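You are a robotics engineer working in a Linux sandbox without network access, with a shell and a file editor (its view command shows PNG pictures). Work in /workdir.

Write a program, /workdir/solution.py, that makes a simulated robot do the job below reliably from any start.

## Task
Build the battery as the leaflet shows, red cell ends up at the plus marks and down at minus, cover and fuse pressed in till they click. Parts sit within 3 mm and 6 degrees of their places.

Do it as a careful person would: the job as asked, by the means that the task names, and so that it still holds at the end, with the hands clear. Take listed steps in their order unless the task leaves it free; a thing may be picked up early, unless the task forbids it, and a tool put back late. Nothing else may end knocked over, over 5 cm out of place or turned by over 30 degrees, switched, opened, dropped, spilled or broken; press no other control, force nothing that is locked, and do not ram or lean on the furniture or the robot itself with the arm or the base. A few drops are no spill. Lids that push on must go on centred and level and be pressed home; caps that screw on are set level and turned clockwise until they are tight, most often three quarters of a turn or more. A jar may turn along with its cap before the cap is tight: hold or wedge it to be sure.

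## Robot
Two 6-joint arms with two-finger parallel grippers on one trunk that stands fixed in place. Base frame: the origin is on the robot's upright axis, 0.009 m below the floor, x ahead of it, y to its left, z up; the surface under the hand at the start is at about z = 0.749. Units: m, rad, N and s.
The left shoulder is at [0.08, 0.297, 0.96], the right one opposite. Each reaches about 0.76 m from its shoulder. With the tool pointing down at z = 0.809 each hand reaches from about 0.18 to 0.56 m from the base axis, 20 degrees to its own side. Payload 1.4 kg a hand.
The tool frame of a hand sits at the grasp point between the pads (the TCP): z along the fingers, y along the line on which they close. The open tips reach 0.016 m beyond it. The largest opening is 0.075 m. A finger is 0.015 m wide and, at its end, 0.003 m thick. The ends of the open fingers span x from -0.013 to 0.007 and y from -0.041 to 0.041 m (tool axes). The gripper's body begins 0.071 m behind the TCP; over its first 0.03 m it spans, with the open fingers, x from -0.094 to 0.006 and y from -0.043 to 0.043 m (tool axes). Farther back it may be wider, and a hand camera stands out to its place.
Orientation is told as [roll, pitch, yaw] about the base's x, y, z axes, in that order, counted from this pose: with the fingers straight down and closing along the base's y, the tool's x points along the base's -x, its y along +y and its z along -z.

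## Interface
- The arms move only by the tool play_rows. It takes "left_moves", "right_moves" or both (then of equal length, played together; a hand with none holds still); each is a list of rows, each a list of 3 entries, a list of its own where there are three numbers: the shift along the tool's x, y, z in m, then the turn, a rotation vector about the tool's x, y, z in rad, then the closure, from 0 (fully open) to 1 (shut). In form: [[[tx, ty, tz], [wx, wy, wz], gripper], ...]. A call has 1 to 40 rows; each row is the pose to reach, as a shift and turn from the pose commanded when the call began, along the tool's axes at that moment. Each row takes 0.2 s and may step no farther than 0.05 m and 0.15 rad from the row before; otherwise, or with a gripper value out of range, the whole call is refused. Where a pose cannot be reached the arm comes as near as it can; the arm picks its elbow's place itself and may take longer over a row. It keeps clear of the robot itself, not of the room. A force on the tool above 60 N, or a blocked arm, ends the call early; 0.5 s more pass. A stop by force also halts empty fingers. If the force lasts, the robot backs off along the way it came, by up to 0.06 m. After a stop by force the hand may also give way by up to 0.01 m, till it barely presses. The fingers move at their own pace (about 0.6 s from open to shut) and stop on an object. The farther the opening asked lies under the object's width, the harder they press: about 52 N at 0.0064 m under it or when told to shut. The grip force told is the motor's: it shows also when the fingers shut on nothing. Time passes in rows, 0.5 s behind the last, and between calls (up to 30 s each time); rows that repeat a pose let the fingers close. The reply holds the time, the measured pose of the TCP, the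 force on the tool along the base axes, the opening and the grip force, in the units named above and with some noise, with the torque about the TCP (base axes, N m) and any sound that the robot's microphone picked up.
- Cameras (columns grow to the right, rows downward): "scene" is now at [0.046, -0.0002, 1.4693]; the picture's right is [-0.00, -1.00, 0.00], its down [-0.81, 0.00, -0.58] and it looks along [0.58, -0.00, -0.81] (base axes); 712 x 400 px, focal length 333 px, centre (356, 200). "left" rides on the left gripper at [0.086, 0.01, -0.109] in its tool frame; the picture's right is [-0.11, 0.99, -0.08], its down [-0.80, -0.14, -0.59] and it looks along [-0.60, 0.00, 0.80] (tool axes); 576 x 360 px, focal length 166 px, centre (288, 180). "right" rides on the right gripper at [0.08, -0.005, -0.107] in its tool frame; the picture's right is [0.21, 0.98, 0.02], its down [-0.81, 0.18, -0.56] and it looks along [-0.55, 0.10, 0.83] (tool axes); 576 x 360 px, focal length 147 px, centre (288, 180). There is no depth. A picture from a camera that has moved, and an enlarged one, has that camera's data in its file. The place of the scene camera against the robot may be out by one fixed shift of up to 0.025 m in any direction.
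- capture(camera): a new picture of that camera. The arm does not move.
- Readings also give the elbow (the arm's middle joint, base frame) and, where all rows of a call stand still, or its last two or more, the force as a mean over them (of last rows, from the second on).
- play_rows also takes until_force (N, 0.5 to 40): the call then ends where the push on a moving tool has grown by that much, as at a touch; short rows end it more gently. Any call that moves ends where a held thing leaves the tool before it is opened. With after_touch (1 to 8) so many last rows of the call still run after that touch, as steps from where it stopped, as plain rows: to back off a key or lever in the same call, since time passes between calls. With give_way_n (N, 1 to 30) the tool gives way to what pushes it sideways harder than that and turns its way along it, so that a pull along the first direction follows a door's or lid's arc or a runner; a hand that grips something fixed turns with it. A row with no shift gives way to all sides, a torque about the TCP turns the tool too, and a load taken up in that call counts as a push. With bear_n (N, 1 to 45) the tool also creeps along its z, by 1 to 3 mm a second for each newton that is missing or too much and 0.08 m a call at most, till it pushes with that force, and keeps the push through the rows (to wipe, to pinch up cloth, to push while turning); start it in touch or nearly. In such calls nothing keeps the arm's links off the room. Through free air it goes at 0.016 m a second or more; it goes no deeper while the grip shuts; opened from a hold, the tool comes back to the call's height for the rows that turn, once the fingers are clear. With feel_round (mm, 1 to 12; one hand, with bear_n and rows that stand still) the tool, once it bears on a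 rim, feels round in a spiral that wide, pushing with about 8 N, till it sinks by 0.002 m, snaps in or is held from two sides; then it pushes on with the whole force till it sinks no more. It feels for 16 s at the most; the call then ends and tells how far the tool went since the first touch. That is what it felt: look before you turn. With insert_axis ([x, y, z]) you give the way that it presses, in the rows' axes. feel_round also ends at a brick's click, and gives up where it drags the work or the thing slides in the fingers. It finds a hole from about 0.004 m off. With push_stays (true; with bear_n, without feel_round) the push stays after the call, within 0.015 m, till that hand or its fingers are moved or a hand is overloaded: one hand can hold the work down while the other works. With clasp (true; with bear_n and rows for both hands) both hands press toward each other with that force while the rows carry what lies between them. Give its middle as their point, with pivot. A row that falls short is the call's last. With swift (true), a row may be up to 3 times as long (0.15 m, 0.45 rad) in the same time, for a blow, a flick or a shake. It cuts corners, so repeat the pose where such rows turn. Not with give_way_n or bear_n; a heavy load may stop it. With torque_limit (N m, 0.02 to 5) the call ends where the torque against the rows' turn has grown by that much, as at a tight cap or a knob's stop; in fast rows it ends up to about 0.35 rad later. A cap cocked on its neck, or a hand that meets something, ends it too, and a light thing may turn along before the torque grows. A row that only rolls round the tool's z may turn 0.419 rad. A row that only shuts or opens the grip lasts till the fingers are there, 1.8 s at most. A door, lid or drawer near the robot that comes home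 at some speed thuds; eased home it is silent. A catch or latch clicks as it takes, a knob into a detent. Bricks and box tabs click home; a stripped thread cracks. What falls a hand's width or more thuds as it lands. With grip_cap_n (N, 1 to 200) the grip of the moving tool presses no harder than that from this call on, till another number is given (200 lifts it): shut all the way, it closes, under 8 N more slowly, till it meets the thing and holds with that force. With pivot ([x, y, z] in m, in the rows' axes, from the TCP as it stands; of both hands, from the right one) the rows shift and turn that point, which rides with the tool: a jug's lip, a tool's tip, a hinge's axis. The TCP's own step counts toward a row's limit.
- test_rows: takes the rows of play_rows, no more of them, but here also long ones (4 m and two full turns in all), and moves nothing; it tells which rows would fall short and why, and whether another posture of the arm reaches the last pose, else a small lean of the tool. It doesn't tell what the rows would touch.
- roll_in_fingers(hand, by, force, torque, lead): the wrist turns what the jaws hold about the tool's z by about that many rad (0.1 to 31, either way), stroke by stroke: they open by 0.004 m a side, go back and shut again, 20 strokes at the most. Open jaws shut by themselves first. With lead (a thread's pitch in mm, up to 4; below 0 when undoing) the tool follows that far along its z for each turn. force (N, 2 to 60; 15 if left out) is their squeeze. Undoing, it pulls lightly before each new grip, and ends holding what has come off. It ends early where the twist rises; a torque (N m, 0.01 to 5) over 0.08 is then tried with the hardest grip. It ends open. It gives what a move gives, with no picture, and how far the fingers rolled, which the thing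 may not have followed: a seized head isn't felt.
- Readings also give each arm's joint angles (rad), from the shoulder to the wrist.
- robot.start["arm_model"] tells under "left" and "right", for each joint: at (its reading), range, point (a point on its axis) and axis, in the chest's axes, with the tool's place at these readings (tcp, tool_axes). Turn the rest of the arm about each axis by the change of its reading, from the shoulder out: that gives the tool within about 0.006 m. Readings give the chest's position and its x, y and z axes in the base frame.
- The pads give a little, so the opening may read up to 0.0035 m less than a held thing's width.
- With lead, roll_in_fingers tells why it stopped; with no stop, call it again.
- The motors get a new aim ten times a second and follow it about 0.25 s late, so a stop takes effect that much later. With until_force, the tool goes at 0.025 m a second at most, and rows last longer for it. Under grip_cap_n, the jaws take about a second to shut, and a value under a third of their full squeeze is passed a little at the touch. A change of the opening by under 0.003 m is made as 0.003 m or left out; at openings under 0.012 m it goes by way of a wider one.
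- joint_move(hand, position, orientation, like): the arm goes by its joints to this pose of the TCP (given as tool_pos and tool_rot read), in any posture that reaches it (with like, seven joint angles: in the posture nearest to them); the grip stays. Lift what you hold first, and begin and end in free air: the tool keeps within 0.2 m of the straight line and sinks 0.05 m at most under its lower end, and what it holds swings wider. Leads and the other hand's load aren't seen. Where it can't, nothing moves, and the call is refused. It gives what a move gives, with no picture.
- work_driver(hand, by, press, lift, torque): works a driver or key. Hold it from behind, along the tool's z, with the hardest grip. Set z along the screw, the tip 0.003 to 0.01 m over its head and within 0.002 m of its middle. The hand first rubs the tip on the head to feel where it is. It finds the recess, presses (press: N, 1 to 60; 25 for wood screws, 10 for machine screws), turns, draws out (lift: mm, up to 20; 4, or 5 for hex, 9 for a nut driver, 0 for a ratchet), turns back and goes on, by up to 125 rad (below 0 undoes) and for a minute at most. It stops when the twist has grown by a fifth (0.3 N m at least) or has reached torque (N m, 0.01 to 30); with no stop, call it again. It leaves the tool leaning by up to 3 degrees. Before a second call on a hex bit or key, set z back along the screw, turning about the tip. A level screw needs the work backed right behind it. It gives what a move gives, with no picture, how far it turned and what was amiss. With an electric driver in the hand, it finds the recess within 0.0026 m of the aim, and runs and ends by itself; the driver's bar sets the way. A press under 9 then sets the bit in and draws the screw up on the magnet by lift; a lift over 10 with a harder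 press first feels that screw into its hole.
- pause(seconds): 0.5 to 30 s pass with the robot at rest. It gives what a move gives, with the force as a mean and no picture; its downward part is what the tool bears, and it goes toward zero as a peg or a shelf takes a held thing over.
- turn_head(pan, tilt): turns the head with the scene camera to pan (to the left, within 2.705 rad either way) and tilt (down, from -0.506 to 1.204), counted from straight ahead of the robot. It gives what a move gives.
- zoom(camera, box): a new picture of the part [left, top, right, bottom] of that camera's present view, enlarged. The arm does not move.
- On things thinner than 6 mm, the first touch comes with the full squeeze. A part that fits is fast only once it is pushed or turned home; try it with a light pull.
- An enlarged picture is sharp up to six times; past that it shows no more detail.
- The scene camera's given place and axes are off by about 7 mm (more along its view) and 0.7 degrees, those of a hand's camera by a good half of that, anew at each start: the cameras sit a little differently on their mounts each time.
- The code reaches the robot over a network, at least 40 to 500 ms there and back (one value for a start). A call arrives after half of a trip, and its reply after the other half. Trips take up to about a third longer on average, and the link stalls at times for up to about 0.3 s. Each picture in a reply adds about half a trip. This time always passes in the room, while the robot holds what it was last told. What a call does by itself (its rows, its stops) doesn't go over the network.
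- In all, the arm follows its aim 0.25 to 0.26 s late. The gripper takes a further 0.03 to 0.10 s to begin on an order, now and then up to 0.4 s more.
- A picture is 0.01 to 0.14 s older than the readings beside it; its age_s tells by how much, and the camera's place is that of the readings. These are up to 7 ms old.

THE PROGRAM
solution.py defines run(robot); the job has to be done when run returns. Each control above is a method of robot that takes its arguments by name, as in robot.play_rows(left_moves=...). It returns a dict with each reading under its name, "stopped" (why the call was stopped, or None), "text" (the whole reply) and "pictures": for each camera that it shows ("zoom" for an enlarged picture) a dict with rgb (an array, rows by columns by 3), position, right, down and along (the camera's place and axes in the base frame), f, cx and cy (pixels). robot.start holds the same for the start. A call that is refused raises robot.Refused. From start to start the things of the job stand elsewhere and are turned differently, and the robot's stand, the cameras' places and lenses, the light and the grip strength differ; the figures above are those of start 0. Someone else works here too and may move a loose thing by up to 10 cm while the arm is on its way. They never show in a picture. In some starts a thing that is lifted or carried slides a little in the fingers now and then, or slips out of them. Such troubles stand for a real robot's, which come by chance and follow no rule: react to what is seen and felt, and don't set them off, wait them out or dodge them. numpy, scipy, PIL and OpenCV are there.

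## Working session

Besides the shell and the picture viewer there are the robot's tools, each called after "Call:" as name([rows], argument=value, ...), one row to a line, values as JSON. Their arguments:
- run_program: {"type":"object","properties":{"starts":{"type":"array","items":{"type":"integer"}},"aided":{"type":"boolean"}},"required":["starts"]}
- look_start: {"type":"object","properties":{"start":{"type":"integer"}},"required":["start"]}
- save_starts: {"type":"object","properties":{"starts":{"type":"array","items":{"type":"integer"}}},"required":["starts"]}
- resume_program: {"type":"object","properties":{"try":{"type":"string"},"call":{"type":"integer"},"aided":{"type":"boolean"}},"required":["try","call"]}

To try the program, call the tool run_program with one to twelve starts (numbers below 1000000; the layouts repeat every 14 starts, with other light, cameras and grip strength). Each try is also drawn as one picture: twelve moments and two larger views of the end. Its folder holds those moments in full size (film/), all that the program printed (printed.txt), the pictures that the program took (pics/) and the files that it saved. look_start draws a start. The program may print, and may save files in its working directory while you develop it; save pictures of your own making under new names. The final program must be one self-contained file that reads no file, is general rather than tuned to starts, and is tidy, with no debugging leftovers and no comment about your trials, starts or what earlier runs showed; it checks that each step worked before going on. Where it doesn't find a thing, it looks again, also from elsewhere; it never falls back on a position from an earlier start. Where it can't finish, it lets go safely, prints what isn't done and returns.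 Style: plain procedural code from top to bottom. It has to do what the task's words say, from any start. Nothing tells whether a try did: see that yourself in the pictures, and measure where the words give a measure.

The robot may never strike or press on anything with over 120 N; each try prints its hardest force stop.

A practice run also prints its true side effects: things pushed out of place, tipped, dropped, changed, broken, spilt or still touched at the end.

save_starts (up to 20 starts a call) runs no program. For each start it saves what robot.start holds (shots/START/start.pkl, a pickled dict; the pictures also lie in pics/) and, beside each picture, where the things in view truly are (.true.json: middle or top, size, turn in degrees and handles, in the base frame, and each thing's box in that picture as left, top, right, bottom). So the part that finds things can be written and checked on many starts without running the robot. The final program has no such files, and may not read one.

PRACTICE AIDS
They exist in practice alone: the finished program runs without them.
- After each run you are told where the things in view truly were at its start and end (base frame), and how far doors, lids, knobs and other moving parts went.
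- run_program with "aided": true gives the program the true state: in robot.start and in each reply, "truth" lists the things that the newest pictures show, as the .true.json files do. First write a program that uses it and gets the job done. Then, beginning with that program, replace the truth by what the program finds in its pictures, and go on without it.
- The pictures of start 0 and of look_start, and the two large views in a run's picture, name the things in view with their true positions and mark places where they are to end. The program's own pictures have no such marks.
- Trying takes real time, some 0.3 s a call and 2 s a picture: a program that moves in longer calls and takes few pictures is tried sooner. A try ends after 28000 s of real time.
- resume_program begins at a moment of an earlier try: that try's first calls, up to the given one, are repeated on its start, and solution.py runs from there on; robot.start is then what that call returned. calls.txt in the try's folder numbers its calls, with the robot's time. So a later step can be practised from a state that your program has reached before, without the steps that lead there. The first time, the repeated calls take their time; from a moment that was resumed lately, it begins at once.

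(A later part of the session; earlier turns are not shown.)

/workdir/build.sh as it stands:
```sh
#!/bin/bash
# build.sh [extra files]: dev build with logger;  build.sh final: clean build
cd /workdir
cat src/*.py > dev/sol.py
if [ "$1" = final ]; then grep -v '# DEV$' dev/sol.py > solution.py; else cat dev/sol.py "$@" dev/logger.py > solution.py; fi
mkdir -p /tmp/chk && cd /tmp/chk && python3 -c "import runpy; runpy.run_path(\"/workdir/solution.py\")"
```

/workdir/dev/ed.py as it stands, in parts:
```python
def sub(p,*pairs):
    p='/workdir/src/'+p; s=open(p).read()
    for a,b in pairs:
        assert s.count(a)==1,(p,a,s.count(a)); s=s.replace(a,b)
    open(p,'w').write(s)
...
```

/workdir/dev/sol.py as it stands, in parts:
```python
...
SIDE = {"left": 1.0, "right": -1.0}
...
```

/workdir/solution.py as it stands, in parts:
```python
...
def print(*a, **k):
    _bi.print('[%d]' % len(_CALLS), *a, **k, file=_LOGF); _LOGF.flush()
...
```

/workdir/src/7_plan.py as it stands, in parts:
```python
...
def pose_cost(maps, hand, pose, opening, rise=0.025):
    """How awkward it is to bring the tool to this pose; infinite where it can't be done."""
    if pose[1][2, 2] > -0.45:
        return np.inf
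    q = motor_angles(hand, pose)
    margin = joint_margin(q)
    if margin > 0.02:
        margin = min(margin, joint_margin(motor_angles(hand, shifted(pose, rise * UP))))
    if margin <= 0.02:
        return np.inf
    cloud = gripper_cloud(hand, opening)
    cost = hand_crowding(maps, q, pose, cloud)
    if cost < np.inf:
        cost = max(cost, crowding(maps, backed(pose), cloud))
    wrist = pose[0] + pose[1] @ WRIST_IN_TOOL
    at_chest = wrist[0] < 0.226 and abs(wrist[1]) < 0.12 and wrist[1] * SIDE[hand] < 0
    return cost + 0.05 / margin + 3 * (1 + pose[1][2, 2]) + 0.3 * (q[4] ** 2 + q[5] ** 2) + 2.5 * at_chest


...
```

```bash
cd /workdir && cat > dev/x.py <<'EOF'
from ed import *
sub('7_plan.py', ("wrist[0] < 0.226 and abs(wrist[1]) < 0.12 and wrist[1] * SIDE[hand] < 0", "wrist[0] < 0.245 and -0.11 < wrist[1] * SIDE[hand] < 0"))
EOF
cd dev && python3 x.py && cd .. && ./build.sh && cat src/3_vision.py src/4_calib.py
```

```text
# ---------------------------------------------------------------- cameras and edges

def camera_pose(picture):
    axes = np.c_[picture["right"], picture["down"], picture["along"]]
    return np.array(picture["position"], float), Rotation.from_matrix(axes).as_matrix()


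def nudged(pose, x):
    """The pose shifted by x[:3] and turned about itself by x[3:6]."""
    return pose[0] + x[:3], turn(x[3:6]) @ pose[1]


def hand_camera(hand, pose):
    return compose(pose, nudged(ARM[hand]["mount"], ARM[hand]["errors"][9:]))


def project(view, points):
    d = (np.asarray(points, float) - view["pose"][0]) @ view["pose"][1]
    return view["centre"] + view["f"] * d[..., :2] / np.maximum(d[..., 2:], 1e-4)


def on_level(view, pixels, z):
    """Where the rays of these pixels meet the height z."""
    flat = (np.asarray(pixels, float) - view["centre"]) / view["f"]
    rays = np.concatenate([flat, np.ones_like(flat[..., :1])], -1) @ view["pose"][1].T
    return view["pose"][0] + rays * (z - view["pose"][0][2]) / np.minimum(rays[..., 2:], -1e-3)


def as_view(picture, camera):
    """A picture with the best known pose of its camera."""
    view = {"camera": camera, "f": picture["f"], "centre": np.array([picture["cx"], picture["cy"]]),
            "image": cv2.GaussianBlur(picture["rgb"].astype(np.float32), (0, 0), 0.8)}
    if camera == "scene":
        view["pose"] = KIT["camera"]
    else:
        view["q"] = ARM[camera]["q"] = inverse(camera, compose(camera_pose(picture), invert(ARM[camera]["mount"])))
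        view["pose"] = hand_camera(camera, true_pose(camera))
    return view


def whole_view(camera, pose=None):
    if camera == "scene":
        return {"pose": KIT["camera"], "f": KIT["f"], "centre": np.array([356.0, 200.0])}
    return {"pose": hand_camera(camera, pose or true_pose(camera)), "f": ARM[camera]["f"], "centre": np.array([288.0, 180.0])}


def look(robot, camera, points):
    """An enlarged picture that holds the given points."""
    view = whole_view(camera)
    size = 2 * view["centre"]
    pixels = project(view, points)
    half = size / 2 * min(1.0, max(1 / 6, *(np.ptp(pixels, axis=0) / size)))
    middle = np.clip((pixels.min(0) + pixels.max(0)) / 2, half, size - half)
    box = [int(round(c)) for c in (*(middle - half), *(middle + half))]
    return as_view(robot.zoom(camera=camera, box=box)["pictures"]["zoom"], camera)


def look_at(robot, camera, point, detail=2.2):
    """A picture around the point, with about so many pixels to the millimetre."""
    view = whole_view(camera)
    span = view["pose"][1][:, :2] @ view["centre"] / (1000 * detail)
    return look(robot, camera, [point - span, point + span])


def sample(image, pixels):
    at = (pixels - 0.5).astype(np.float32)
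    return cv2.remap(image, at[..., 0], at[..., 1], cv2.INTER_LINEAR, borderMode=cv2.BORDER_REPLICATE)


def in_picture(view, pixels, border=2):
    return np.all((pixels > border) & (pixels < np.array(view["image"].shape[1::-1]) - border), axis=-1)


# An outline has a row for each of its points: place, direction (the inside is on its left), and how the
# colour changes from inside to outside (zeros where any change will do).

def circle(x, y, z, radius, n=16, change=(0, 0, 0)):
    a = (np.arange(n) + 0.5) * 2 * np.pi / n
    return np.c_[x + radius * np.cos(a), y + radius * np.sin(a), np.full(n, z), -np.sin(a), np.cos(a), np.zeros(n),
                 np.tile(change, (n, 1))]


def line(a, b, step=4.0, change=(0, 0, 0)):
    a, b = np.array(a, float), np.array(b, float)
    n = max(2, int(norm(b - a) / step))
    return np.c_[a + np.outer((np.arange(n) + 0.5) / n, b - a), np.tile(np.r_[unit(b - a), change], (n, 1))]


def rectangle(x, y, z, dx, dy, step=4.0, change=(0, 0, 0)):
    c = [(x + dx, y - dy, z), (x + dx, y + dy, z), (x - dx, y + dy, z), (x - dx, y - dy, z)]
    return np.vstack([line(c[i], c[(i + 1) % 4], step, change) for i in range(4)])


def at(pose, millimetres):
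    """Points given in a part's own millimetres, in the base frame."""
    return pose[0] + KIT["scale"] * np.asarray(millimetres, float) @ pose[1].T


def within(pose, points):
    """Points of the base frame, in a part's own millimetres."""
    return (points - pose[0]) @ pose[1] / KIT["scale"]


def corners(low, high):
    return np.array(list(itertools.product(*zip(low, high))), float)


def placed(outline, pose):
    return np.c_[at(pose, outline[:, :3]), outline[:, 3:6] @ pose[1].T, outline[:, 6:]]


def traced(view, outline):
    """The outline in the picture: its pixels, and the directions along it and outward across it."""
    pixels = project(view, outline[:, :3])
    along = project(view, outline[:, :3] + 1e-4 * outline[:, 3:6]) - pixels
    along /= np.linalg.norm(along, axis=1, keepdims=True) + 1e-12
    return pixels, along, np.c_[-along[:, 1], along[:, 0]]


def contrast(view, outline, pixels, across):
    """How plainly, from 0 to 1, the outline's edges show at these pixels."""
    slope = sample(view["image"], pixels + across) - sample(view["image"], pixels - across)
    return np.clip(np.where(outline[:, 6:].any(1), (slope * outline[:, 6:]).sum(-1), np.abs(slope).mean(-1)) / 20, 0, 1)


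def best_shift(view, outline, reach):
    """The shift in the picture, within reach, that lays the whole outline best on edges."""
    if len(outline) < 12:
        return np.zeros(2)
    pixels, _, across = traced(view, outline)
    shifts = np.array(list(itertools.product(np.linspace(-reach, reach, 2 * int(reach / 1.35) + 1), repeat=2)))
    scores = contrast(view, outline, pixels + shifts[:, None], 1.5 * across).sum(1)
    return shifts[np.argmax((scores + 3) * (1 - 0.15 * (shifts ** 2).sum(1) / reach ** 2))]


def find_edges(view, outline, seen, reach):
    """Searches across the outline. Gives the edge pixels, their normals and how well each was seen."""
    pixels, along, across = traced(view, outline)
    if reach > 8:
        pixels, reach = pixels + best_shift(view, outline[seen & in_picture(view, pixels)], reach), 5
    offsets = np.arange(-reach - 1.5, reach + 1.6, 0.5)
    grid = pixels[:, None] + offsets[None, :, None] * across[:, None]
    profile = sum(sample(view["image"], grid + k * along[:, None]) for k in (-1.2, 0, 1.2)) / 3
    slope, offsets, change = profile[:, 2:] - profile[:, :-2], offsets[1:-1], outline[:, 6:9]
    slope = np.where(change.any(1)[:, None], np.einsum("nok,nk->no", slope, change), np.linalg.norm(slope, axis=2) / 1.7)
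    peaks = (slope[:, 1:-1] >= slope[:, :-2]) & (slope[:, 1:-1] > slope[:, 2:])
    score = np.sqrt(np.maximum(slope[:, 1:-1] * peaks - 1.0, 0)) * np.exp(-0.5 * (offsets[1:-1] / (0.8 * reach)) ** 2)
    k, i = score.argmax(1) + 1, np.arange(len(outline))
    a, b, c = slope[i, k - 1], slope[i, k], slope[i, k + 1]
    found = offsets[k] + 0.25 * np.clip((a - c) / np.minimum(a - 2 * b + c, -1e-6), -1, 1)
    weight = np.clip((b - 1.5) / 5.0, 0, 1) * (score.max(1) > 0) * in_picture(view, pixels)
    return pixels + found[:, None] * across, across, weight


def fit_edges(model, spread, reaches=(6, 4, 3, 2), start=None):
    """Finds the x, expected within spread of zero, at which model(x) lies on the pictures' edges.

    model(x) lists (view, outline, which of its points can be seen). Gives x, its covariance, which
    points are in sight and which lie on an edge.
    """
    spread = np.array(spread, float)
    x = np.zeros(len(spread)) if start is None else np.array(start, float)
    for reach in reaches:
        parts = model(x)
        edges = [find_edges(*part, reach) for part in parts]
        shown = np.concatenate([seen & in_picture(view, project(view, outline[:, :3])) for view, outline, seen in parts])
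        weight = np.concatenate([e[2] for e in edges]) * shown

        def misses(y):
            return np.concatenate([((project(view, outline[:, :3]) - e[0]) * e[1]).sum(1)
                                   for (view, outline, _), e in zip(model(y), edges)])

        miss = misses(x)
        J = np.stack([(misses(x + d) - miss) / 1e-3 for d in np.diag(spread * 1e-3)], 1)
        step = np.zeros(len(x))
        for width in (1.2, 0.8, 0.5, 0.4, 0.4):
            w = weight / (1 + ((miss + J @ step) / (width * reach)) ** 2) ** 2
            H = J.T @ (J * w[:, None]) + np.eye(len(x))
            step = -np.linalg.solve(H, J.T @ (w * miss) + x / spread)
        x = x + step * spread
    hits = (np.abs(miss + J @ step) < 0.5 * reach) & (weight > 0.2)
    KIT["last_fit"] = (model(x), shown, hits)  # DEV
    return x, np.linalg.inv(H) * np.outer(spread, spread), shown, hits


# ---------------------------------------------------------------- the kit board and the calibration

POCKETS = [(u, v) for u in (11, -11) for v in (44, 22, 0, -22, -44)]
LABEL_U, BASE_TOP = -72.2, 26.0
BRIGHTER, DARKER = (0.33, 0.33, 0.33), (-0.33, -0.33, -0.33)
LABEL = np.vstack([circle(LABEL_U + u, v + 0.3, 0.7, 9.18, 16, (0, 1, 0)) for u, v in POCKETS]
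                  + [rectangle(LABEL_U, 0.3, 0.7, 25.1, 58.1, 5, (-1, 0, 0))])
POCKET_RIMS = np.vstack([circle(u, v, BASE_TOP, 10.1, 16, BRIGHTER) for u, v in POCKETS])
BASE_EDGE = rectangle(0, 0, BASE_TOP, 23.6, 56.7, 4, DARKER)
FRONT_EDGE = line((-140.2, 300, 0.4), (-140.2, -300, 0.4), 10, (0, 0, -1))
FAR_EDGES = np.array([point for point in rectangle(0, 0, 0.4, 138.6, 299.25, 10, (0.7, 0, -0.7)) if point[0] > -138])


def landmarks(view):
    """The board's outlines. Of the pockets' rims only the near halves are sharp; the far ones show a chamfer."""
    near = np.cross(within(KIT["board"], view["pose"][0]) - POCKET_RIMS[:, :3], POCKET_RIMS[:, 3:6])[:, 2] > 0
    return np.vstack([LABEL, POCKET_RIMS[near], BASE_EDGE, FRONT_EDGE] + [FAR_EDGES] * (view["camera"] == "scene"))


def edge_directions(image, faint):
    slopes = np.dstack(np.gradient(cv2.GaussianBlur(image.astype(np.float32), (0, 0), 0.7)))
    return slopes / (np.linalg.norm(slopes, axis=2, keepdims=True) + faint)


def label_guesses(view, board, reach, turns):
    """Where the label may be within reach (mm) of its place on the given board, here or elsewhere: pixels of its corners."""
    u, v = np.meshgrid(np.arange(-reach - 36, reach + 37, 2.0), np.arange(-reach - 70, reach + 71, 2.0), indexing="ij")
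    whiteness = cv2.GaussianBlur(view["image"].min(2), (0, 0), 0.8)
    flat = edge_directions(sample(whiteness, project(view, at(board, np.stack([u + LABEL_U, v, 0 * u], -1)))), 4.0)
    a, b = np.meshgrid(np.arange(-36, 37, 2.0), np.arange(-70, 71, 2.0), indexing="ij")
    guesses = []
    for size, angle in itertools.product((0.88, 0.92, 0.96, 1.0, 1.04, 1.08, 1.12), turns):
        s, t = (a * np.cos(angle) + b * np.sin(angle)) / size, (b * np.cos(angle) - a * np.sin(angle)) / size
        white = (np.abs(s) < 25) & (np.abs(t) < 58)
        for pu, pv in POCKETS:
            white &= np.hypot(s - pu, t - pv) > 9.2
        scores = cv2.matchTemplate(flat, edge_directions(white, 0.15), cv2.TM_CCORR)
        for _ in range(2):
            _, score, _, (j, i) = cv2.minMaxLoc(scores)
            cv2.circle(scores, (j, i), 25, 0, -1)
            middle = np.array([u[i, 0] + 36 + LABEL_U, v[0, j] + 70, 0])
            guesses.append((score / size, middle + size * corners((-25, -58, 0), (25, 58, 0)) @ rz(angle).T))
    guesses = [points for score, points in sorted(guesses, key=lambda g: -g[0]) if score > 0]
    elsewhere = [points for points in guesses if norm((points - guesses[0]).mean(0)) > 50]
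    return [project(view, at(board, points)) for points in guesses[:3] + elsewhere[:2]]


def locate_camera(view, reach):
    """The camera's pose against the board, from a guess within reach (mm): (pose, covariance, share of edges met)."""
    spread = np.array([0.02] * 3 + [0.1] * 3)
    board = KIT["board"]
    label, outline = at(board, corners((LABEL_U - 25, -58, 0), (LABEL_U + 25, 58, 0))), placed(landmarks(view), board)

    def fit(start, reaches):
        x, cover, shown, hits = fit_edges(lambda x: [(dict(view, pose=nudged(view["pose"], x)), outline, seen)],
                                          3 * spread, reaches, start)
        return x, cover, hits.sum() / max(shown.sum(), 150)

    fits, nearby = [], project(view, label) + best_shift(view, outline[::2], 0.03 * view["f"])
    for pixels in label_guesses(view, board, reach, np.radians(np.arange(-12, 13, 3))) + [nearby]:
        x = least_squares(lambda x: np.r_[(project(dict(view, pose=nudged(view["pose"], x)), label) - pixels).ravel() / 6,
                                          x / spread], np.zeros(6)).x
        pose, hand = nudged(view["pose"], x), view["camera"]
        fingers = hand_solids(hand, compose(pose, invert(ARM[hand]["mount"])))[:-1] if hand in ARM else []
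        seen = ~hidden(pose[0], outline[:, :3], solids_of(others(None)) + fingers)
        x = fit(x, (8, 6, 4, 3))[0]
        column = np.r_[22 * KIT["scale"] * board[1][:, 1], 0, 0, 0]
        fits += [fit(x + k * column, (4, 3, 2, 2)) for k in range(-2, 3)]
        if max(f[2] for f in fits) > 0.7:
            break
    x, cover, share = max(fits, key=lambda f: f[2])
    return nudged(view["pose"], x), cover, share


def slid(pose, x):
    """The pose shifted by x[:2] and turned by x[2] on the level."""
    return pose[0] + [x[0], x[1], 0], rz(x[2]) @ pose[1]


def put_board(board):
    """Notes that the board now lies at this pose, and with it all that is on it."""
    change = compose(board, invert(KIT["board"]))
    for part in others(None):
        if on_board(middle_of(part)):
            part["pose"] = compose(change, part["pose"])
    KIT["board"] = board


def find_board(robot):
    """Looks for the board where it is thought to be, then anywhere in front of the robot, and sets the scene camera by it."""
    level, guesses = KIT["board"][0][2], [KIT["board"]]
    ahead = np.array([0.5, -0.05, level]), np.eye(3)
    view = look(robot, "scene", at(ahead, corners((-270, -420, 0), (270, 380, 0))))
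    for pixels in label_guesses(view, ahead, 260, np.radians(np.arange(-24, 25, 4))):
        points = on_level(view, pixels, level)
        R = rz(heading(points[2] - points[0]) - np.pi / 2)
        guesses.append((at((points.mean(0), R), (-LABEL_U, 0, 0)), R))
    for rough in guesses:
        put_board(rough)
        camera, _, share = locate_camera(view, 30) if in_picture(view, project(view, rough[0])) else (None, None, 0)
        print("board", share)  # DEV
        if share > 0.65:
            p, R = compose(view["pose"], compose(invert(camera), rough))
            put_board((on_level(view, project(view, p), level), rz(heading(R[:, 0]))))
            KIT["camera"] = compose(KIT["board"], compose(invert(rough), camera))
            return True
        put_board(guesses[0])
    return False


FINGER_END = np.array([0.005, 0.001, 0.0153])
# The likely sizes of an arm's errors: its joints' zeros, a shift of its readings, and the shift and turn of its camera.
ARM_SPREAD = np.array([0.004, 0.001, 0.0015, 0.045, 0.025, 0.055] + [0.0015, 0.002, 0.0007] + [0.003] * 3 + [0.007] * 3)
# Poses of the left hand from which its camera sees the label: place, bearing, lean and roll.
LABEL_VIEWS = [((0.34, 0.2, 0.92), -1.0, 0.0, 0.0), ((0.35, 0.05, 0.92), -0.7, 0.3, 0.6), ((0.46, -0.06, 0.93), -0.7, 0.6, 0.9),
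               ((0.46, 0.08, 0.93), -1.3, 0.6, 0.0), ((0.42, 0.15, 1.05), -0.4, 0.5, 0.0)]
JOINT_SCATTER = np.array([0.001, 0.001, 0.001, 0.002, 0.003, 0.003])


def sight_fingertips(view, hand):
    """Notes the directions in which the hand's camera sees the ends of its own fingers."""
    arm, pose = ARM[hand], true_pose(hand)
    shade = 2 * view["image"][..., 0] - view["image"][..., 2]
    pixels = np.stack(np.indices(shade.shape)[::-1], -1) + 0.5
    for side in (-1, 1):
        end = (FINGER_END + [0, arm["width"] / 2, 0]) * [1, side, 1]
        tip, behind = project(view, [pose[0] + pose[1] @ end, pose[0] + pose[1] @ (end - [0.002, -0.002 * side, 0.02])])
        near = np.linalg.norm(pixels - tip, axis=-1) < 0.09 * view["f"]
        dark = pixels[near & (shade < np.percentile(shade[near], (5, 50)).mean())]
        depth = (dark - tip) @ unit(tip - behind)
        if len(dark) > 30 and depth.max() < 0.075 * view["f"]:
            arm["tips"].append((end, (dark[depth > depth.max() - 0.006 * view["f"]].mean(0) - view["centre"]) / view["f"]))


def sight_label(view, reach):
    """Notes where the hand's camera was against the board at the joint angles of this picture. Tells if that was seen."""
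    hand = view["camera"]
    pose, cover, share = locate_camera(dict(view, pose=hand_camera(hand, true_pose(hand, view["q"]))), reach)
    print("sight", hand, round(share, 2))  # DEV
    if share > 0.55:
        ARM[hand]["sightings"].append({"q": view["q"], "pose": pose, "cover": cover, "board": KIT["board"]})
    return share > 0.55


def calibrate():
    """Fits the board's size and places, the joints' errors and the cameras' mounts to all that was sighted."""
    sightings, now = [(hand, seen) for hand, arm in ARM.items() for seen in arm["sightings"]], KIT["board"]
    spread = np.r_[0.05, [0.03] * 7, ARM_SPREAD, ARM_SPREAD]
    weights = []
    for hand, seen in sightings:
        J = jacobian(hand, seen["q"], ARM[hand]["mount"][0]) * JOINT_SCATTER
        weights.append(np.linalg.inv(np.linalg.cholesky(2 * seen["cover"] + J @ J.T)))

    def corrected(pose, board, x):
        """x begins with the changes of size and height, and of the board's present and earlier place."""
        dx, dy, angle = x[2:5] if board is now else x[5:8]
        return board[0] + [dx, dy, x[1]] + (1 + x[0]) * rz(angle) @ (pose[0] - board[0]), rz(angle) @ pose[1]

    def misses(y):
        x, out = y * spread, []
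        own = dict(zip(ARM, x[8:].reshape(2, -1)))
        mounts = {hand: nudged(arm["mount"], own[hand][9:]) for hand, arm in ARM.items()}
        for (hand, seen), W in zip(sightings, weights):
            a = compose(link_pose(hand, seen["q"], own[hand]), mounts[hand])
            b = corrected(seen["pose"], seen["board"], x)
            out.append(W @ np.r_[a[0] - b[0], turn_vector(a[1] @ b[1].T)])
        out += [(project({"pose": mounts[hand], "f": 1, "centre": 0}, end) - seen) / 0.002 for hand in ARM for end, seen in ARM[hand]["tips"]]
        return np.concatenate(out + [y])

    y = np.zeros(len(spread))
    for _ in sightings:
        y = least_squares(misses, least_squares(misses, y, loss="soft_l1", f_scale=4).x, loss="cauchy", f_scale=4).x
        errors = np.linalg.norm(misses(y)[:6 * len(sightings)].reshape(-1, 6), axis=1)
        print("sighting errors", errors.round())  # DEV
        if errors.max() < 14:
            break
        weights[errors.argmax()] *= 0
    x = y * spread
    for part in others(None):
        part["pose"] = corrected(part["pose"], now, x)
    for (hand, arm), own in zip(ARM.items(), x[8:].reshape(2, -1)):
        kept = [dict(seen, pose=corrected(seen["pose"], seen["board"], x), board=corrected(seen["board"], seen["board"], x))
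                for (whose, seen), W in zip(sightings, weights) if whose == hand and W.any()]
        arm.update(errors=own, local=np.zeros(6), sightings=kept)
    KIT.update(board=corrected(now, now, x), camera=corrected(KIT["camera"], now, x), scale=KIT["scale"] * (1 + x[0]))
    print("calibrated", KIT["board"][0], np.degrees(heading(KIT["board"][1][:, 0])).round(2), round(KIT["scale"] * 1000, 4), *[(arm['errors'] * 1000).round().astype(int) for arm in ARM.values()])  # DEV


def sight_board(robot):
    """Shows the label to each hand's camera from several poses, and calibrates. Tells if it was seen often enough."""
    along, views = np.array([0.4, 0.6, 0.0]) * (KIT["board"][0] - [0.58, 0.0, 0.0]), []
    for hand, side in SIDE.items():
        routes = []
        for place, bearing, lean, roll in LABEL_VIEWS:
            poses = [(np.multiply(place, (1, side, 1)) + share * along, tool_axes(side * bearing, lean, side * roll))
                     for share in (1.0, 0.7, 0.4, 0.0)]
            routes += [[motor_angles(hand, pose)] for pose in poses if reachable(hand, pose)][:1]
        for route in routes + [[rest_angles(hand)]]:
            glide(robot, {hand: route})
            views.append(look(robot, hand, at(KIT["board"], corners((-130, -100, 0), (60, 100, 0)))))
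    earlier = {hand: arm["sightings"] for hand, arm in ARM.items()}
    for reach in (90, 40):
        for hand, arm in ARM.items():
            arm["sightings"] = list(earlier[hand])
        seen = [sight_label(view, reach) for view in views]
        calibrate()
        if all(seen):
            break
    return all(len(arm["sightings"]) >= 4 for arm in ARM.values())


def sight_fingers(robot):
    """Shows each hand's camera its fingers over the bare table."""
    glide(robot, {hand: [motor_angles(hand, (np.array([0.24, 0.27 * side, 0.88]), DOWN))] for hand, side in SIDE.items()})
    for hand, opening in itertools.product(SIDE, (0.02, FULL_OPENING)):
        set_opening(robot, hand, opening)
        p, R = true_pose(hand)
        sight_fingertips(look(robot, hand, p + corners((0, -0.06, -0.01), (0, 0.06, 0.02)) @ R.T), hand)
    glide(robot, {hand: [rest_angles(hand)] for hand in SIDE})
```

```bash
cd /workdir && cat src/6_find.py
```

```text
# ---------------------------------------------------------------- finding and measuring the parts

FLAT, ON_SIDE, ON_END, UPSIDE_DOWN = np.eye(3), ry(np.pi / 2), rx(np.pi / 2), ry(np.pi)
FACES = {"cell": [FLAT, UPSIDE_DOWN, ON_SIDE], "spacer": [FLAT, UPSIDE_DOWN, ry(2.85)], "contact board": [FLAT, UPSIDE_DOWN],
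         "cover": [FLAT, ON_SIDE, ON_END, UPSIDE_DOWN, ry(2.77)], "fuse": [ON_SIDE, UPSIDE_DOWN, FLAT, ON_END]}
ON_RAILS = ("spacer", "contact board")
SEARCH = {"cell": (4, 2.0, 26), "spacer": (14, 2.2, 46), "contact board": (20, 2.2, 42), "cover": (18, 3.0, 63),
          "fuse": (4, 1.0, 7)}    # the size of the patch of colour, and the step and span of the search around it
SEARCH_ORDER = [("spacer", 2), ("contact board", 2), ("cell", 8), ("cover", 8), ("spacer", 10), ("contact board", 10),
                ("fuse", 12)]    # with the number of places to try
LYING = (0.003, 0.003, 0.0003, 0.01, 0.01, 0.08)    # how far a part may be from where it is thought to be
PROPPED = (0.004, 0.004, 0.003, 0.06, 0.06, 0.08)
STANDING_PROUD = (0.0007, 0.0007, 0.006, 0.02, 0.02, 0.015)
ASKEW = (0.004, 0.004, 0.004, 0.15, 0.15, 0.15)
IN_FINGERS = (0.003, 0.0006, 0.003, 0.015, 0.08, 0.015)
HEAD_SWAY = np.array([0.0005] * 3 + [0.001] * 3)
JOINT_SWAY = np.array([0.003, 0.003, 0.004, 0.006, 0.006, 0.006])


def screens(view, parts):
    return fixtures(sunk=1.5) + solids_of(parts) + [solid for hand in ARM for solid in arm_solids(hand, view["camera"])]


def visible_outline(view, part):
    outline = part_outline(part, within(part["pose"], view["pose"][0]))
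    return outline, ~hidden(view["pose"][0], at(part["pose"], outline[:, :3]), screens(view, others(part) + [part]))


def visible_marks(view, part=None):
    """The outlines by which a camera is set right: the board's landmarks, and the spacer or cover once it is on."""
    eye = view["pose"][0]
    outline = np.vstack([placed(landmarks(view), KIT["board"])]
                        + [placed(part_outline(top, within(top["pose"], eye)), top["pose"]) for top in built("cover") or built("spacer")])
    return outline, ~hidden(eye, outline[:, :3], screens(view, others(part) + [part] * bool(part)))


def fit_part(views, part, spread, reaches=(6, 4, 3, 2), slack=False, holder=None):
    """Fits the part's pose to the pictures; pose and spread are in the base frame, or in that of the hand that holds it.

    With slack, the cameras are set right as well. Gives the pose, the corrections of the arms' joints, and the
    numbers of the part's outline points that were met and missed. The holder's own camera doesn't judge the distance.
    """
    pieces = []
    for k, view in enumerate(views):
        pieces += [(k, True, *visible_outline(view, part))] + ([(k, False, *visible_marks(view, part))] if slack else [])
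    grip = holder and compose(invert(true_pose(holder)), part["pose"])

    def model(x):
        pose, moved, farther = nudged(part["pose"], x), list(views), np.zeros((len(views), 3))
        for k, y in enumerate(x[7:].reshape(-1, 6)):
            camera = views[k]["camera"]
            if camera == "scene":
                moved[k] = dict(views[k], pose=nudged(views[k]["pose"], y))
                continue
            tool = true_pose(camera, views[k]["q"] + y)
            moved[k] = dict(views[k], pose=hand_camera(camera, tool))
            if camera == holder:
                pose = compose(tool, compose((x[:3], turn(x[3:6])), grip))
                farther[k] = x[6] * unit(middle_of(part) - views[k]["pose"][0])
        return [(moved[k], placed(outline, shifted(pose, farther[k])) if own else outline, seen) for k, own, outline, seen in pieces]

    sways = [HEAD_SWAY if view["camera"] == "scene" else JOINT_SWAY for view in views if slack]
    x, _, shown, hits = fit_edges(model, np.concatenate([spread, [0.01], *sways]), reaches)
    own = np.concatenate([np.full(len(outline), own) for _, own, outline, _ in pieces])
    pose = compose((x[:3], turn(x[3:6])), grip) if holder else nudged(part["pose"], x)
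    corrections = {view["camera"]: y for view, y in zip(views, x[7:].reshape(-1, 6)) if view["camera"] in ARM}
    return pose, corrections, (hits & own).sum(), (shown & own & ~hits).sum()


def likeness(colours, kind):
    """How much these colours are like that of this kind of part."""
    r, g, b = np.moveaxis(colours + 12, -1, 0)
    if kind == "cell":
        return np.minimum((g - r) / (g + r), 0.5) * (b - r > 0.4 * (g - r)) * (b - r < 1.45 * (g - r))
    if kind == "cover":
        return -np.log(np.clip(colours.max(-1), 40, 150)) - 3 * np.minimum(abs(b - r) / (b + r), 0.17)
    if kind == "contact board":
        return np.maximum((g - np.maximum(r, b)) / (g + b), -0.03)
    return (r - g) / (r + g) if kind == "spacer" else (b - g) / (b + g + 60)


def usual_likeness(view, solid, kind, percentile=60):
    """The likeness of the colour that prevails where the solid is seen."""
    colours = view["image"][covered(view, [solid], 0)]
    return np.percentile(likeness(colours[::1 + len(colours) // 2000], kind), percentile) if len(colours) else 0.0


def board_blueness(views, camera):
    return usual_likeness(next(view for view in views if view["camera"] == camera), at(KIT["board"], BOARD), "fuse")


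def covered(view, solids, margin):
    """The pixels that these solids take up."""
    mask = np.zeros(view["image"].shape[:2], np.uint8)
    for solid in solids:
        cv2.fillConvexPoly(mask, cv2.convexHull(np.clip(project(view, solid), -9999, 9999).astype(np.int32)), 1)
    return cv2.dilate(mask, np.ones((2 * margin + 1,) * 2, np.uint8)) > 0


def likely_places(views, kind, size, height):
    """A grid at this height (mm) over board and table: its points, and how each stands out in the kind's colour."""
    u, v = np.meshgrid(np.arange(-300, 420, 2.0), np.arange(-540, 600, 2.0))
    points = at(KIT["board"], np.stack([u, v, 0 * u], -1))
    points[..., 2] = floor_height(points) + height * KIT["scale"]
    in_reach = np.any([np.linalg.norm(points - shoulder(hand), axis=-1) < 0.68 for hand in SIDE], 0) & (points[..., 0] > 0.15)
    odds = np.where(on_board(points, 15), 1.0, 0.6 * in_reach)
    values = []
    for view in views:
        blur = size * KIT["scale"] * view["f"] / norm(view["pose"][0] - KIT["board"][0])
        image = likeness(view["image"], kind)
        if kind == "fuse":
            image = np.maximum(image - float(board_blueness(views, view["camera"])), 0)
        else:
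            hands = [solid for hand in ARM for solid in hand_solids(hand, true_pose(hand)) if view["camera"] == "scene"]
            image[covered(view, fixtures()[:2] * (kind != "cell") + solids_of(others(None)) + hands, 3)] = np.median(image)
        image = cv2.GaussianBlur(image, (0, 0), blur)
        background = cv2.morphologyEx(image, cv2.MORPH_OPEN, np.ones((2 * int(4 * blur) + 1,) * 2, np.uint8))
        if kind == "fuse":    # large blue things lie on the table
            background += 5 * cv2.GaussianBlur(image * ~covered(view, [at(KIT["board"], BOARD)], 0), (0, 0), 6 * blur)
        image -= background
        pixels = project(view, points)
        values.append(sample(image, pixels) * in_picture(view, pixels, 3 * blur))
    return points.reshape(-1, 3), (odds * np.max(values, 0)).ravel()


def try_poses(view, part, places, face, step):
    """The part in its likeliest poses with its middle at one of the places, on this face and turned any way."""
    middle = SOLIDS[part["kind"]][0].mean(0)
    eye, found = view["pose"][0], []
    turns = np.radians(np.arange(0, 360 if abs(face[2, 2]) < 0.99 else 5 if part["kind"] == "cell" else 180, 5))
    for R in [rz(angle) @ face for angle in turns]:
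        pose = at((places.mean(0), R), -middle), R
        outline = placed(part_outline(dict(part, pose=pose), within(pose, eye)), pose)
        outline = outline[~hidden(eye, outline[:, :3], solids_of([dict(part, pose=pose)]))][::2]
        across = np.cross(outline[:, 3:6], unit(eye - pose[0]))
        across *= 0.7 * step * KIT["scale"] / (np.linalg.norm(across, axis=1, keepdims=True) + 1e-9)
        across = project(view, outline[:, :3] + across) - project(view, outline[:, :3])
        pixels = project(view, outline[:, :3] + (places - places.mean(0))[:, None])
        scores = (contrast(view, outline, pixels, across) - 0.3).sum(1)
        if part["kind"] == "cover":    # a crowd of cells has as many edges, but nothing dark between them
            scores += 30 * likeness(sample(view["image"], 0.7 * pixels[:, ::3] + 0.3 * pixels.mean(1, keepdims=True)), "cover").mean(1)
        found.append((scores.max(), shifted(pose, places[scores.argmax()] - places.mean(0))))
    poses = [pose for _, pose in sorted(found, key=lambda f: -f[0])]
    return [dict(part, pose=pose) for pose in poses[:3] + [pose for pose in poses if pose[1][:, 2] @ poses[0][1][:, 2] < -0.8][:1]]


def flipped(part):
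    return part["kind"] not in ("cell", "fuse") and part["pose"][1][2, 2] < -0.5


def spread_of(part):
    return PROPPED if part["kind"] in ON_RAILS or part.get("propped") else LYING


def laid_flat(part):
    """The pose of the part lying squarely on what is under it."""
    kind, R, middle = part["kind"], part["pose"][1], middle_of(part)
    up = R[:, np.abs(R[2]).argmax()] if kind != "cell" or abs(R[2, 2]) > 0.7 else unit(UP - R[2, 2] * R[:, 2])
    R = turn(np.cross(up * np.sign(up[2]), UP)) @ R
    middle[2] = floor_height(middle, kind == "cell" and abs(R[2, 2]) > 0.7) + resting_height(kind, R) * KIT["scale"]
    return at((middle, R), -SOLIDS[kind][0].mean(0)), R


def has_its_colour(views, part):
    """The fuse is bluer than all around it, the cover darker than what is lit beside it, the contact board's back all green."""
    kind, middle = part["kind"], middle_of(part)
    view, square = best_view(views, middle), corners((-1, -1, 0), (1, 1, 0))
    own = usual_likeness(view, solids_of([part])[0], kind)
    part["excess"] = own - usual_likeness(view, middle + 0.09 * square, kind, 20)  # DEV
    if kind == "fuse":
        ring = middle + circle(0, 0, 0, 0.022, 40)[None, :, :3]
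        paler = likeness(sample(view["image"], project(view, ring)), kind) < np.where(on_board(ring, 10), own - 0.03, own / 4)
        return own > 0.04 + board_blueness(views, view["camera"]) and np.mean(paler & in_picture(view, project(view, ring))) > 0.85
    if kind == "contact board" and flipped(part):
        return usual_likeness(view, solids_of([part])[1], kind, 30) > 0.6 * own > 0
    return kind != "cover" or own > 0.15 + usual_likeness(view, middle + 0.09 * square, kind, 20)


def showing(views, point):
    """The views that have the point in their picture, the nearest first."""
    return sorted((view for view in views if in_picture(view, project(view, point))), key=lambda view: norm(view["pose"][0] - point))


def checked(views, part, sides=()):
    """The part with its pose refined from above and also scored from the side, or None if it is not there."""
    spread = spread_of(part)
    if spread is LYING:
        part["pose"] = laid_flat(part)
    view = best_view(views, part["pose"][0])
    pose, _, met, missed = fit_part([view], part, spread, (5, 4, 3, 3))
    body, ray = at(pose, SOLIDS[part["kind"]][0]), view["pose"][0] - pose[0]
    sunk = (KIT["board"][0][2] - body[on_board(body), 2]).max(initial=0) * (spread is PROPPED)
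    part["pose"] = pose = shifted(pose, min(sunk, 0.004) * ray / ray[2])
    least = max(55 if part["kind"] == "cover" else 20, (4 if part["kind"] in ON_RAILS else 1.7) * missed)
    if met < least or not has_its_colour(views, part):
        return None
    spine = np.outer(np.arange(-27, 28, 6), UP)
    if any(cdist(at(pose, spine), at(other["pose"], spine)).min() < 0.009 for other in others(part) if other["kind"] == part["kind"]):
        return None
    sides = showing(sides, middle_of(part))
    more = fit_part(sides[:1], part, spread, (9, 4, 3, 3))[2:] if sides and part["kind"] != "cell" else (0, 0)
    part.update(met=met + more[0], missed=missed + more[1])
    return part


def resting_height(kind, R):
    """How high (mm) the middle of the part's main body is when it lies turned so."""
    heights = [(solid @ R.T)[:, 2] for solid in SOLIDS[kind]]
    return heights[0].mean() - np.concatenate(heights).min()


def best_view(views, point):
    return min(views, key=lambda view: np.sum((project(view, point) / view["image"].shape[1::-1] - 0.5) ** 4))


def find_part(views, sides, kind, tries):
    """One more part of this kind than those that are known, or None."""
    size, step, span = SEARCH[kind]
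    level = resting_height(kind, FACES[kind][0])
    points, values = likely_places(views, kind, size, level)
    u, v = np.meshgrid(*[np.arange(-span, span, step)] * 2)
    found = []
    for _ in range(tries):
        peak = points[values.argmax()]
        values[np.abs(points - peak)[:, :2].max(1) < span * KIT["scale"]] = 0
        view = best_view(views, peak)
        for rank, face in enumerate(FACES[kind]):
            height = resting_height(kind, face) + (6 if kind in ON_RAILS and face is FLAT else 0)
            places = on_level(view, project(view, peak), peak[2] + (height - level) * KIT["scale"])
            places = places + np.c_[u.ravel(), v.ravel(), 0 * u.ravel()] * KIT["scale"]
            places[:, 2] = floor_height(places, kind == "cell" and face is not ON_SIDE) + height * KIT["scale"]
            guess = {"kind": kind, "doubt": 15 * rank if kind == "fuse" else 30 * (kind != "cell" and face[2, 2] < -0.5),
                     "propped": 0.5 < abs(face[2, 2]) < 0.99}
            found += [checked(views, part, sides) for part in try_poses(view, guess, places, face, step)]
            best = max(filter(None, found), key=lambda part: part["met"] - 2 * part["missed"] - part["doubt"], default=None)
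            sure = best is not None and best["met"] > (2.5 if kind == "cell" else 4) * best["missed"]
            if sure and kind == "cell" and face is UPSIDE_DOWN:
                break
        if sure:
            break
    return best


def find_prop(views, part):
    """A lying cell may rest on something with one end or both. That shows only from the side."""
    ends, eye, fits = at(part["pose"], [-32 * UP, 32 * UP]), views[0]["pose"][0], []
    for rises in [*itertools.product((0, 12, 24), repeat=2), (0, 38), (38, 0)]:
        a, b = ends + (eye - ends) * (0.001 * np.array(rises) / (eye - ends)[:, 2])[:, None]
        across = unit(np.cross(UP, b - a))
        part["pose"] = (a + b) / 2, np.c_[np.cross(across, unit(b - a)), across, unit(b - a)]
        pose, _, met, missed = fit_part(views, part, PROPPED if any(rises) else LYING, (8, 4, 3, 3))
        fits.append(((met - missed) / (met + missed + 20) - 0.08 * any(rises), pose, any(rises)))
    print("props", np.round([f[0] for f in fits], 2))  # DEV
    _, part["pose"], part["propped"] = max(fits, key=lambda fit: fit[0])


def forget(part):
    for name in ("loose", "built"):
        KIT[name] = [other for other in KIT[name] if other is not part]


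def missing(kind):
    return sum(part["kind"] == kind for part in others(None)) < (len(POCKETS) if kind == "cell" else 1)


def align_board(view):
    """Follows a small shift of the board in a picture from the head. Tells if its landmarks were met."""
    outline = landmarks(view)
    seen = visible_marks(view)[1][:len(outline)]
    x, _, shown, hits = fit_edges(lambda x: [(view, placed(outline, slid(KIT["board"], x)), seen)], (0.003, 0.003, 0.01), (10, 4, 3, 2))
    put_board(slid(KIT["board"], x))
    return hits.sum() > 0.55 * shown.sum()


def correct_arm(view, correction):
    hand = view["camera"]
    ARM[hand]["local"] = ARM[hand]["local"] + correction
    view["pose"] = hand_camera(hand, true_pose(hand, view["q"]))


def align_hand(view, parts=()):
    """Sets a hand's camera right by what it sees of the board and of these parts, if that is enough."""
    pieces = [visible_marks(view)]
    for part in parts:
        outline, seen = visible_outline(view, part)
        pieces.append((placed(outline, part["pose"]), seen))
    hand, (outline, seen), fits = view["camera"], map(np.concatenate, zip(*pieces)), []
    if (seen & in_picture(view, project(view, outline[:, :3]))).sum() < 50:
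        return
    for reach in (0.03, 0.1):
        x, _, shown, hits = fit_edges(lambda x: [(dict(view, pose=hand_camera(hand, true_pose(hand, view["q"] + x))), outline, seen)],
                                      2 * JOINT_SWAY, (np.clip(reach * view["f"], 9, 60), 7, 4, 3, 2))
        fits.append((hits.sum() * (1 - reach), x))
        if hits.sum() > 0.8 * shown.sum():
            break
    correct_arm(view, max(fits, key=lambda fit: fit[0])[1])


def survey(robot, wide):
    """Pictures from the head of the board and its surroundings, or, if wide, of all the table within reach."""
    tiles = [(0, 0), (0, 215), (0, -215)] + wide * [(u, v) for u in (0, 250) for v in range(-430, 431, 215) if u or abs(v) > 215]
    views = [look(robot, "scene", at(KIT["board"], corners((u - 240, v - 150, 0), (u + 190, v + 150, 0)))) for u, v in tiles]
    return views if align_board(views[0]) else None


def side_views(robot):
    """Pictures of the board from the resting hands."""
    views = [look(robot, hand, at(KIT["board"], [(u, side * v, z) for u in (-120, 140) for v in (0, 270) for z in (0, 70)]))
             for hand, side in SIDE.items()]
    for view in views:
        align_hand(view)
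    return views


def seek_missing(views, sides, searches=SEARCH_ORDER):
    for kind, tries in searches:
        while missing(kind):
            part = find_part(views, sides, kind, tries)
            if part is None:
                break
            if kind == "cell" and abs(part["pose"][1][2, 2]) < 0.7:
                find_prop([best_view(views, middle_of(part)), *showing(sides, middle_of(part))], part)
            KIT["loose"].append(part)
            print("found", kind, within(KIT["board"], middle_of(part)).round(), part["pose"][1][:, 2].round(2), part["met"], part["missed"], round(part["excess"], 2))  # DEV


def take_stock(robot, wide=False):
    """Brings the list of loose parts up to date: the known ones are checked, the missing ones sought."""
    views = survey(robot, wide) or (find_board(robot) and survey(robot, wide))
    if not views:
        return False
    for part in list(KIT["loose"]):
        if checked(views, part) is None:
            print("lost", part["kind"], within(KIT["board"], middle_of(part)).round())  # DEV
            forget(part)
    if any(map(missing, SOLIDS)):
        sides = side_views(robot) + KIT.pop("near_views", [])
        seek_missing(views, sides)
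        seek_missing(sides, views, SEARCH_ORDER[-1:])
    return True
```

```bash
cd /workdir && ./build.sh final && cat > dev/lint.py <<'EOF'
import ast,re,sys,builtins
src=open('/workdir/solution.py').read(); t=ast.parse(src)
top={}
for n in t.body:
    if isinstance(n,ast.FunctionDef): top[n.name]=n
    elif isinstance(n,ast.Assign):
        for x in ast.walk(n):
            if isinstance(x,ast.Name) and isinstance(x.ctx,ast.Store): top.setdefault(x.id,n)
    elif isinstance(n,(ast.Import,ast.ImportFrom)):
        for a in n.names: top[a.asname or a.name]=n
loads={x.id for x in ast.walk(t) if isinstance(x,ast.Name) and isinstance(x.ctx,ast.Load)}
print('unused top',[k for k in top if k not in loads])
for f in t.body:
    if isinstance(f,ast.FunctionDef):
        st={x.id for x in ast.walk(f) if isinstance(x,ast.Name) and isinstance(x.ctx,ast.Store)}|{a.arg for x in ast.walk(f) if isinstance(x,ast.arguments) for a in x.args+[x.vararg]*bool(x.vararg)}|{x.name for x in ast.walk(f) if isinstance(x,(ast.FunctionDef,ast.ExceptHandler)) and x is not f and x.name}
        ld={x.id for x in ast.walk(f) if isinstance(x,ast.Name) and isinstance(x.ctx,ast.Load)}
        if st-ld-{'_'}: print('unused in',f.name,st-ld-{'_'})
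        u=ld-st-set(top)-set(dir(builtins))
        if u: print('UNDEFINED in',f.name,u)
        sh=st&{k for k,v in top.items() if isinstance(v,ast.FunctionDef)}
        if sh: print('shadows in',f.name,sh)
keys=re.findall(r'\["([a-z_]+)"\]|\.get\("([a-z_]+)"',src); keys={a or b for a,b in keys}
written=set(re.findall(r'"([a-z_]+)":',src))|set(re.findall(r'\["([a-z_]+)"\] = ',src))
for k in sorted(written):
    reads=len(re.findall(r'\["%s"\](?! = )|get\("%s"|pop\("%s"'%(k,k,k),src))
    if not reads: print('key never read',k)
L=src.split('\n'); print(len(L),'lines; longest',sorted(map(len,L))[-5:], sum(len(l)>140 for l in L))
print([l for l in L if 'print(' in l])
EOF
python3 dev/lint.py; grep -n "#" solution.py | grep -v "# ---"
```

```text
unused top ['wrap', 'run']
UNDEFINED in move {'free', 'speed'}
shadows in sample {'at'}
unused in wedge_in {'goal'}
shadows in wedge_in {'outward'}
key never read force
key never read left
key never read spacer
2172 lines; longest [144, 145, 146, 148, 148] 10
['            print("A move was stopped:", reply["stopped"] or "out of reach")', '        print("The fuse does not lie as it seemed to.")', '        print("The", part["kind"], "is not where it was.")', '        print("The way to the", part["kind"], "is blocked.")', '    print("The", part["kind"], "was not gripped.")', '        print("The", part["kind"], "did not go in.")', '    print("The", part["kind"], "is not in its seat.")', '    print("Not done: " + "; ".join(faults) + "." if faults else "The battery is built.")']
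34:WORK_HEIGHT = 0.757    # roughly; the hands' cameras measure it
37:ARM = {}    # for each hand: its aim, its readings and its calibration
38:KIT = {}    # the board's pose and scale, the scene camera, and what is known of the parts
459:# An outline has a row for each of its points: place, direction (the inside is on its left), and how the
460:# colour changes from inside to outside (zeros where any change will do).
680:# The likely sizes of an arm's errors: its joints' zeros, a shift of its readings, and the shift and turn of its camera.
682:# Poses of the left hand from which its camera sees the label: place, bearing, lean and roll.
789:# A part's y runs along the battery and its z points up as it is built in; a cell's z points to its red end.
812:# For each kind: the height of its origin when built in, and how much higher it begins to engage,
813:# clears all that is built before it, and is in far enough to be let go.
816:# Let go upright in the mouth of its socket, the fuse would topple. So it goes in leaning, one blade first.
977:          "fuse": (4, 1.0, 7)}    # the size of the patch of colour, and the step and span of the search around it
979:                ("fuse", 12)]    # with the number of places to try
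980:LYING = (0.003, 0.003, 0.0003, 0.01, 0.01, 0.08)    # how far a part may be from where it is thought to be
1087:        if kind == "fuse":    # large blue things lie on the table
1109:        if part["kind"] == "cover":    # a crowd of cells has as many edges, but nothing dark between them
1311:CLEARANCES = ((1, np.inf), (2, 8.0), (4, 2.5), (7, 0.8), (12, 0.2))    # what it costs to come nearer than so many mm
1836:            return True    # it holds against a light pull
```

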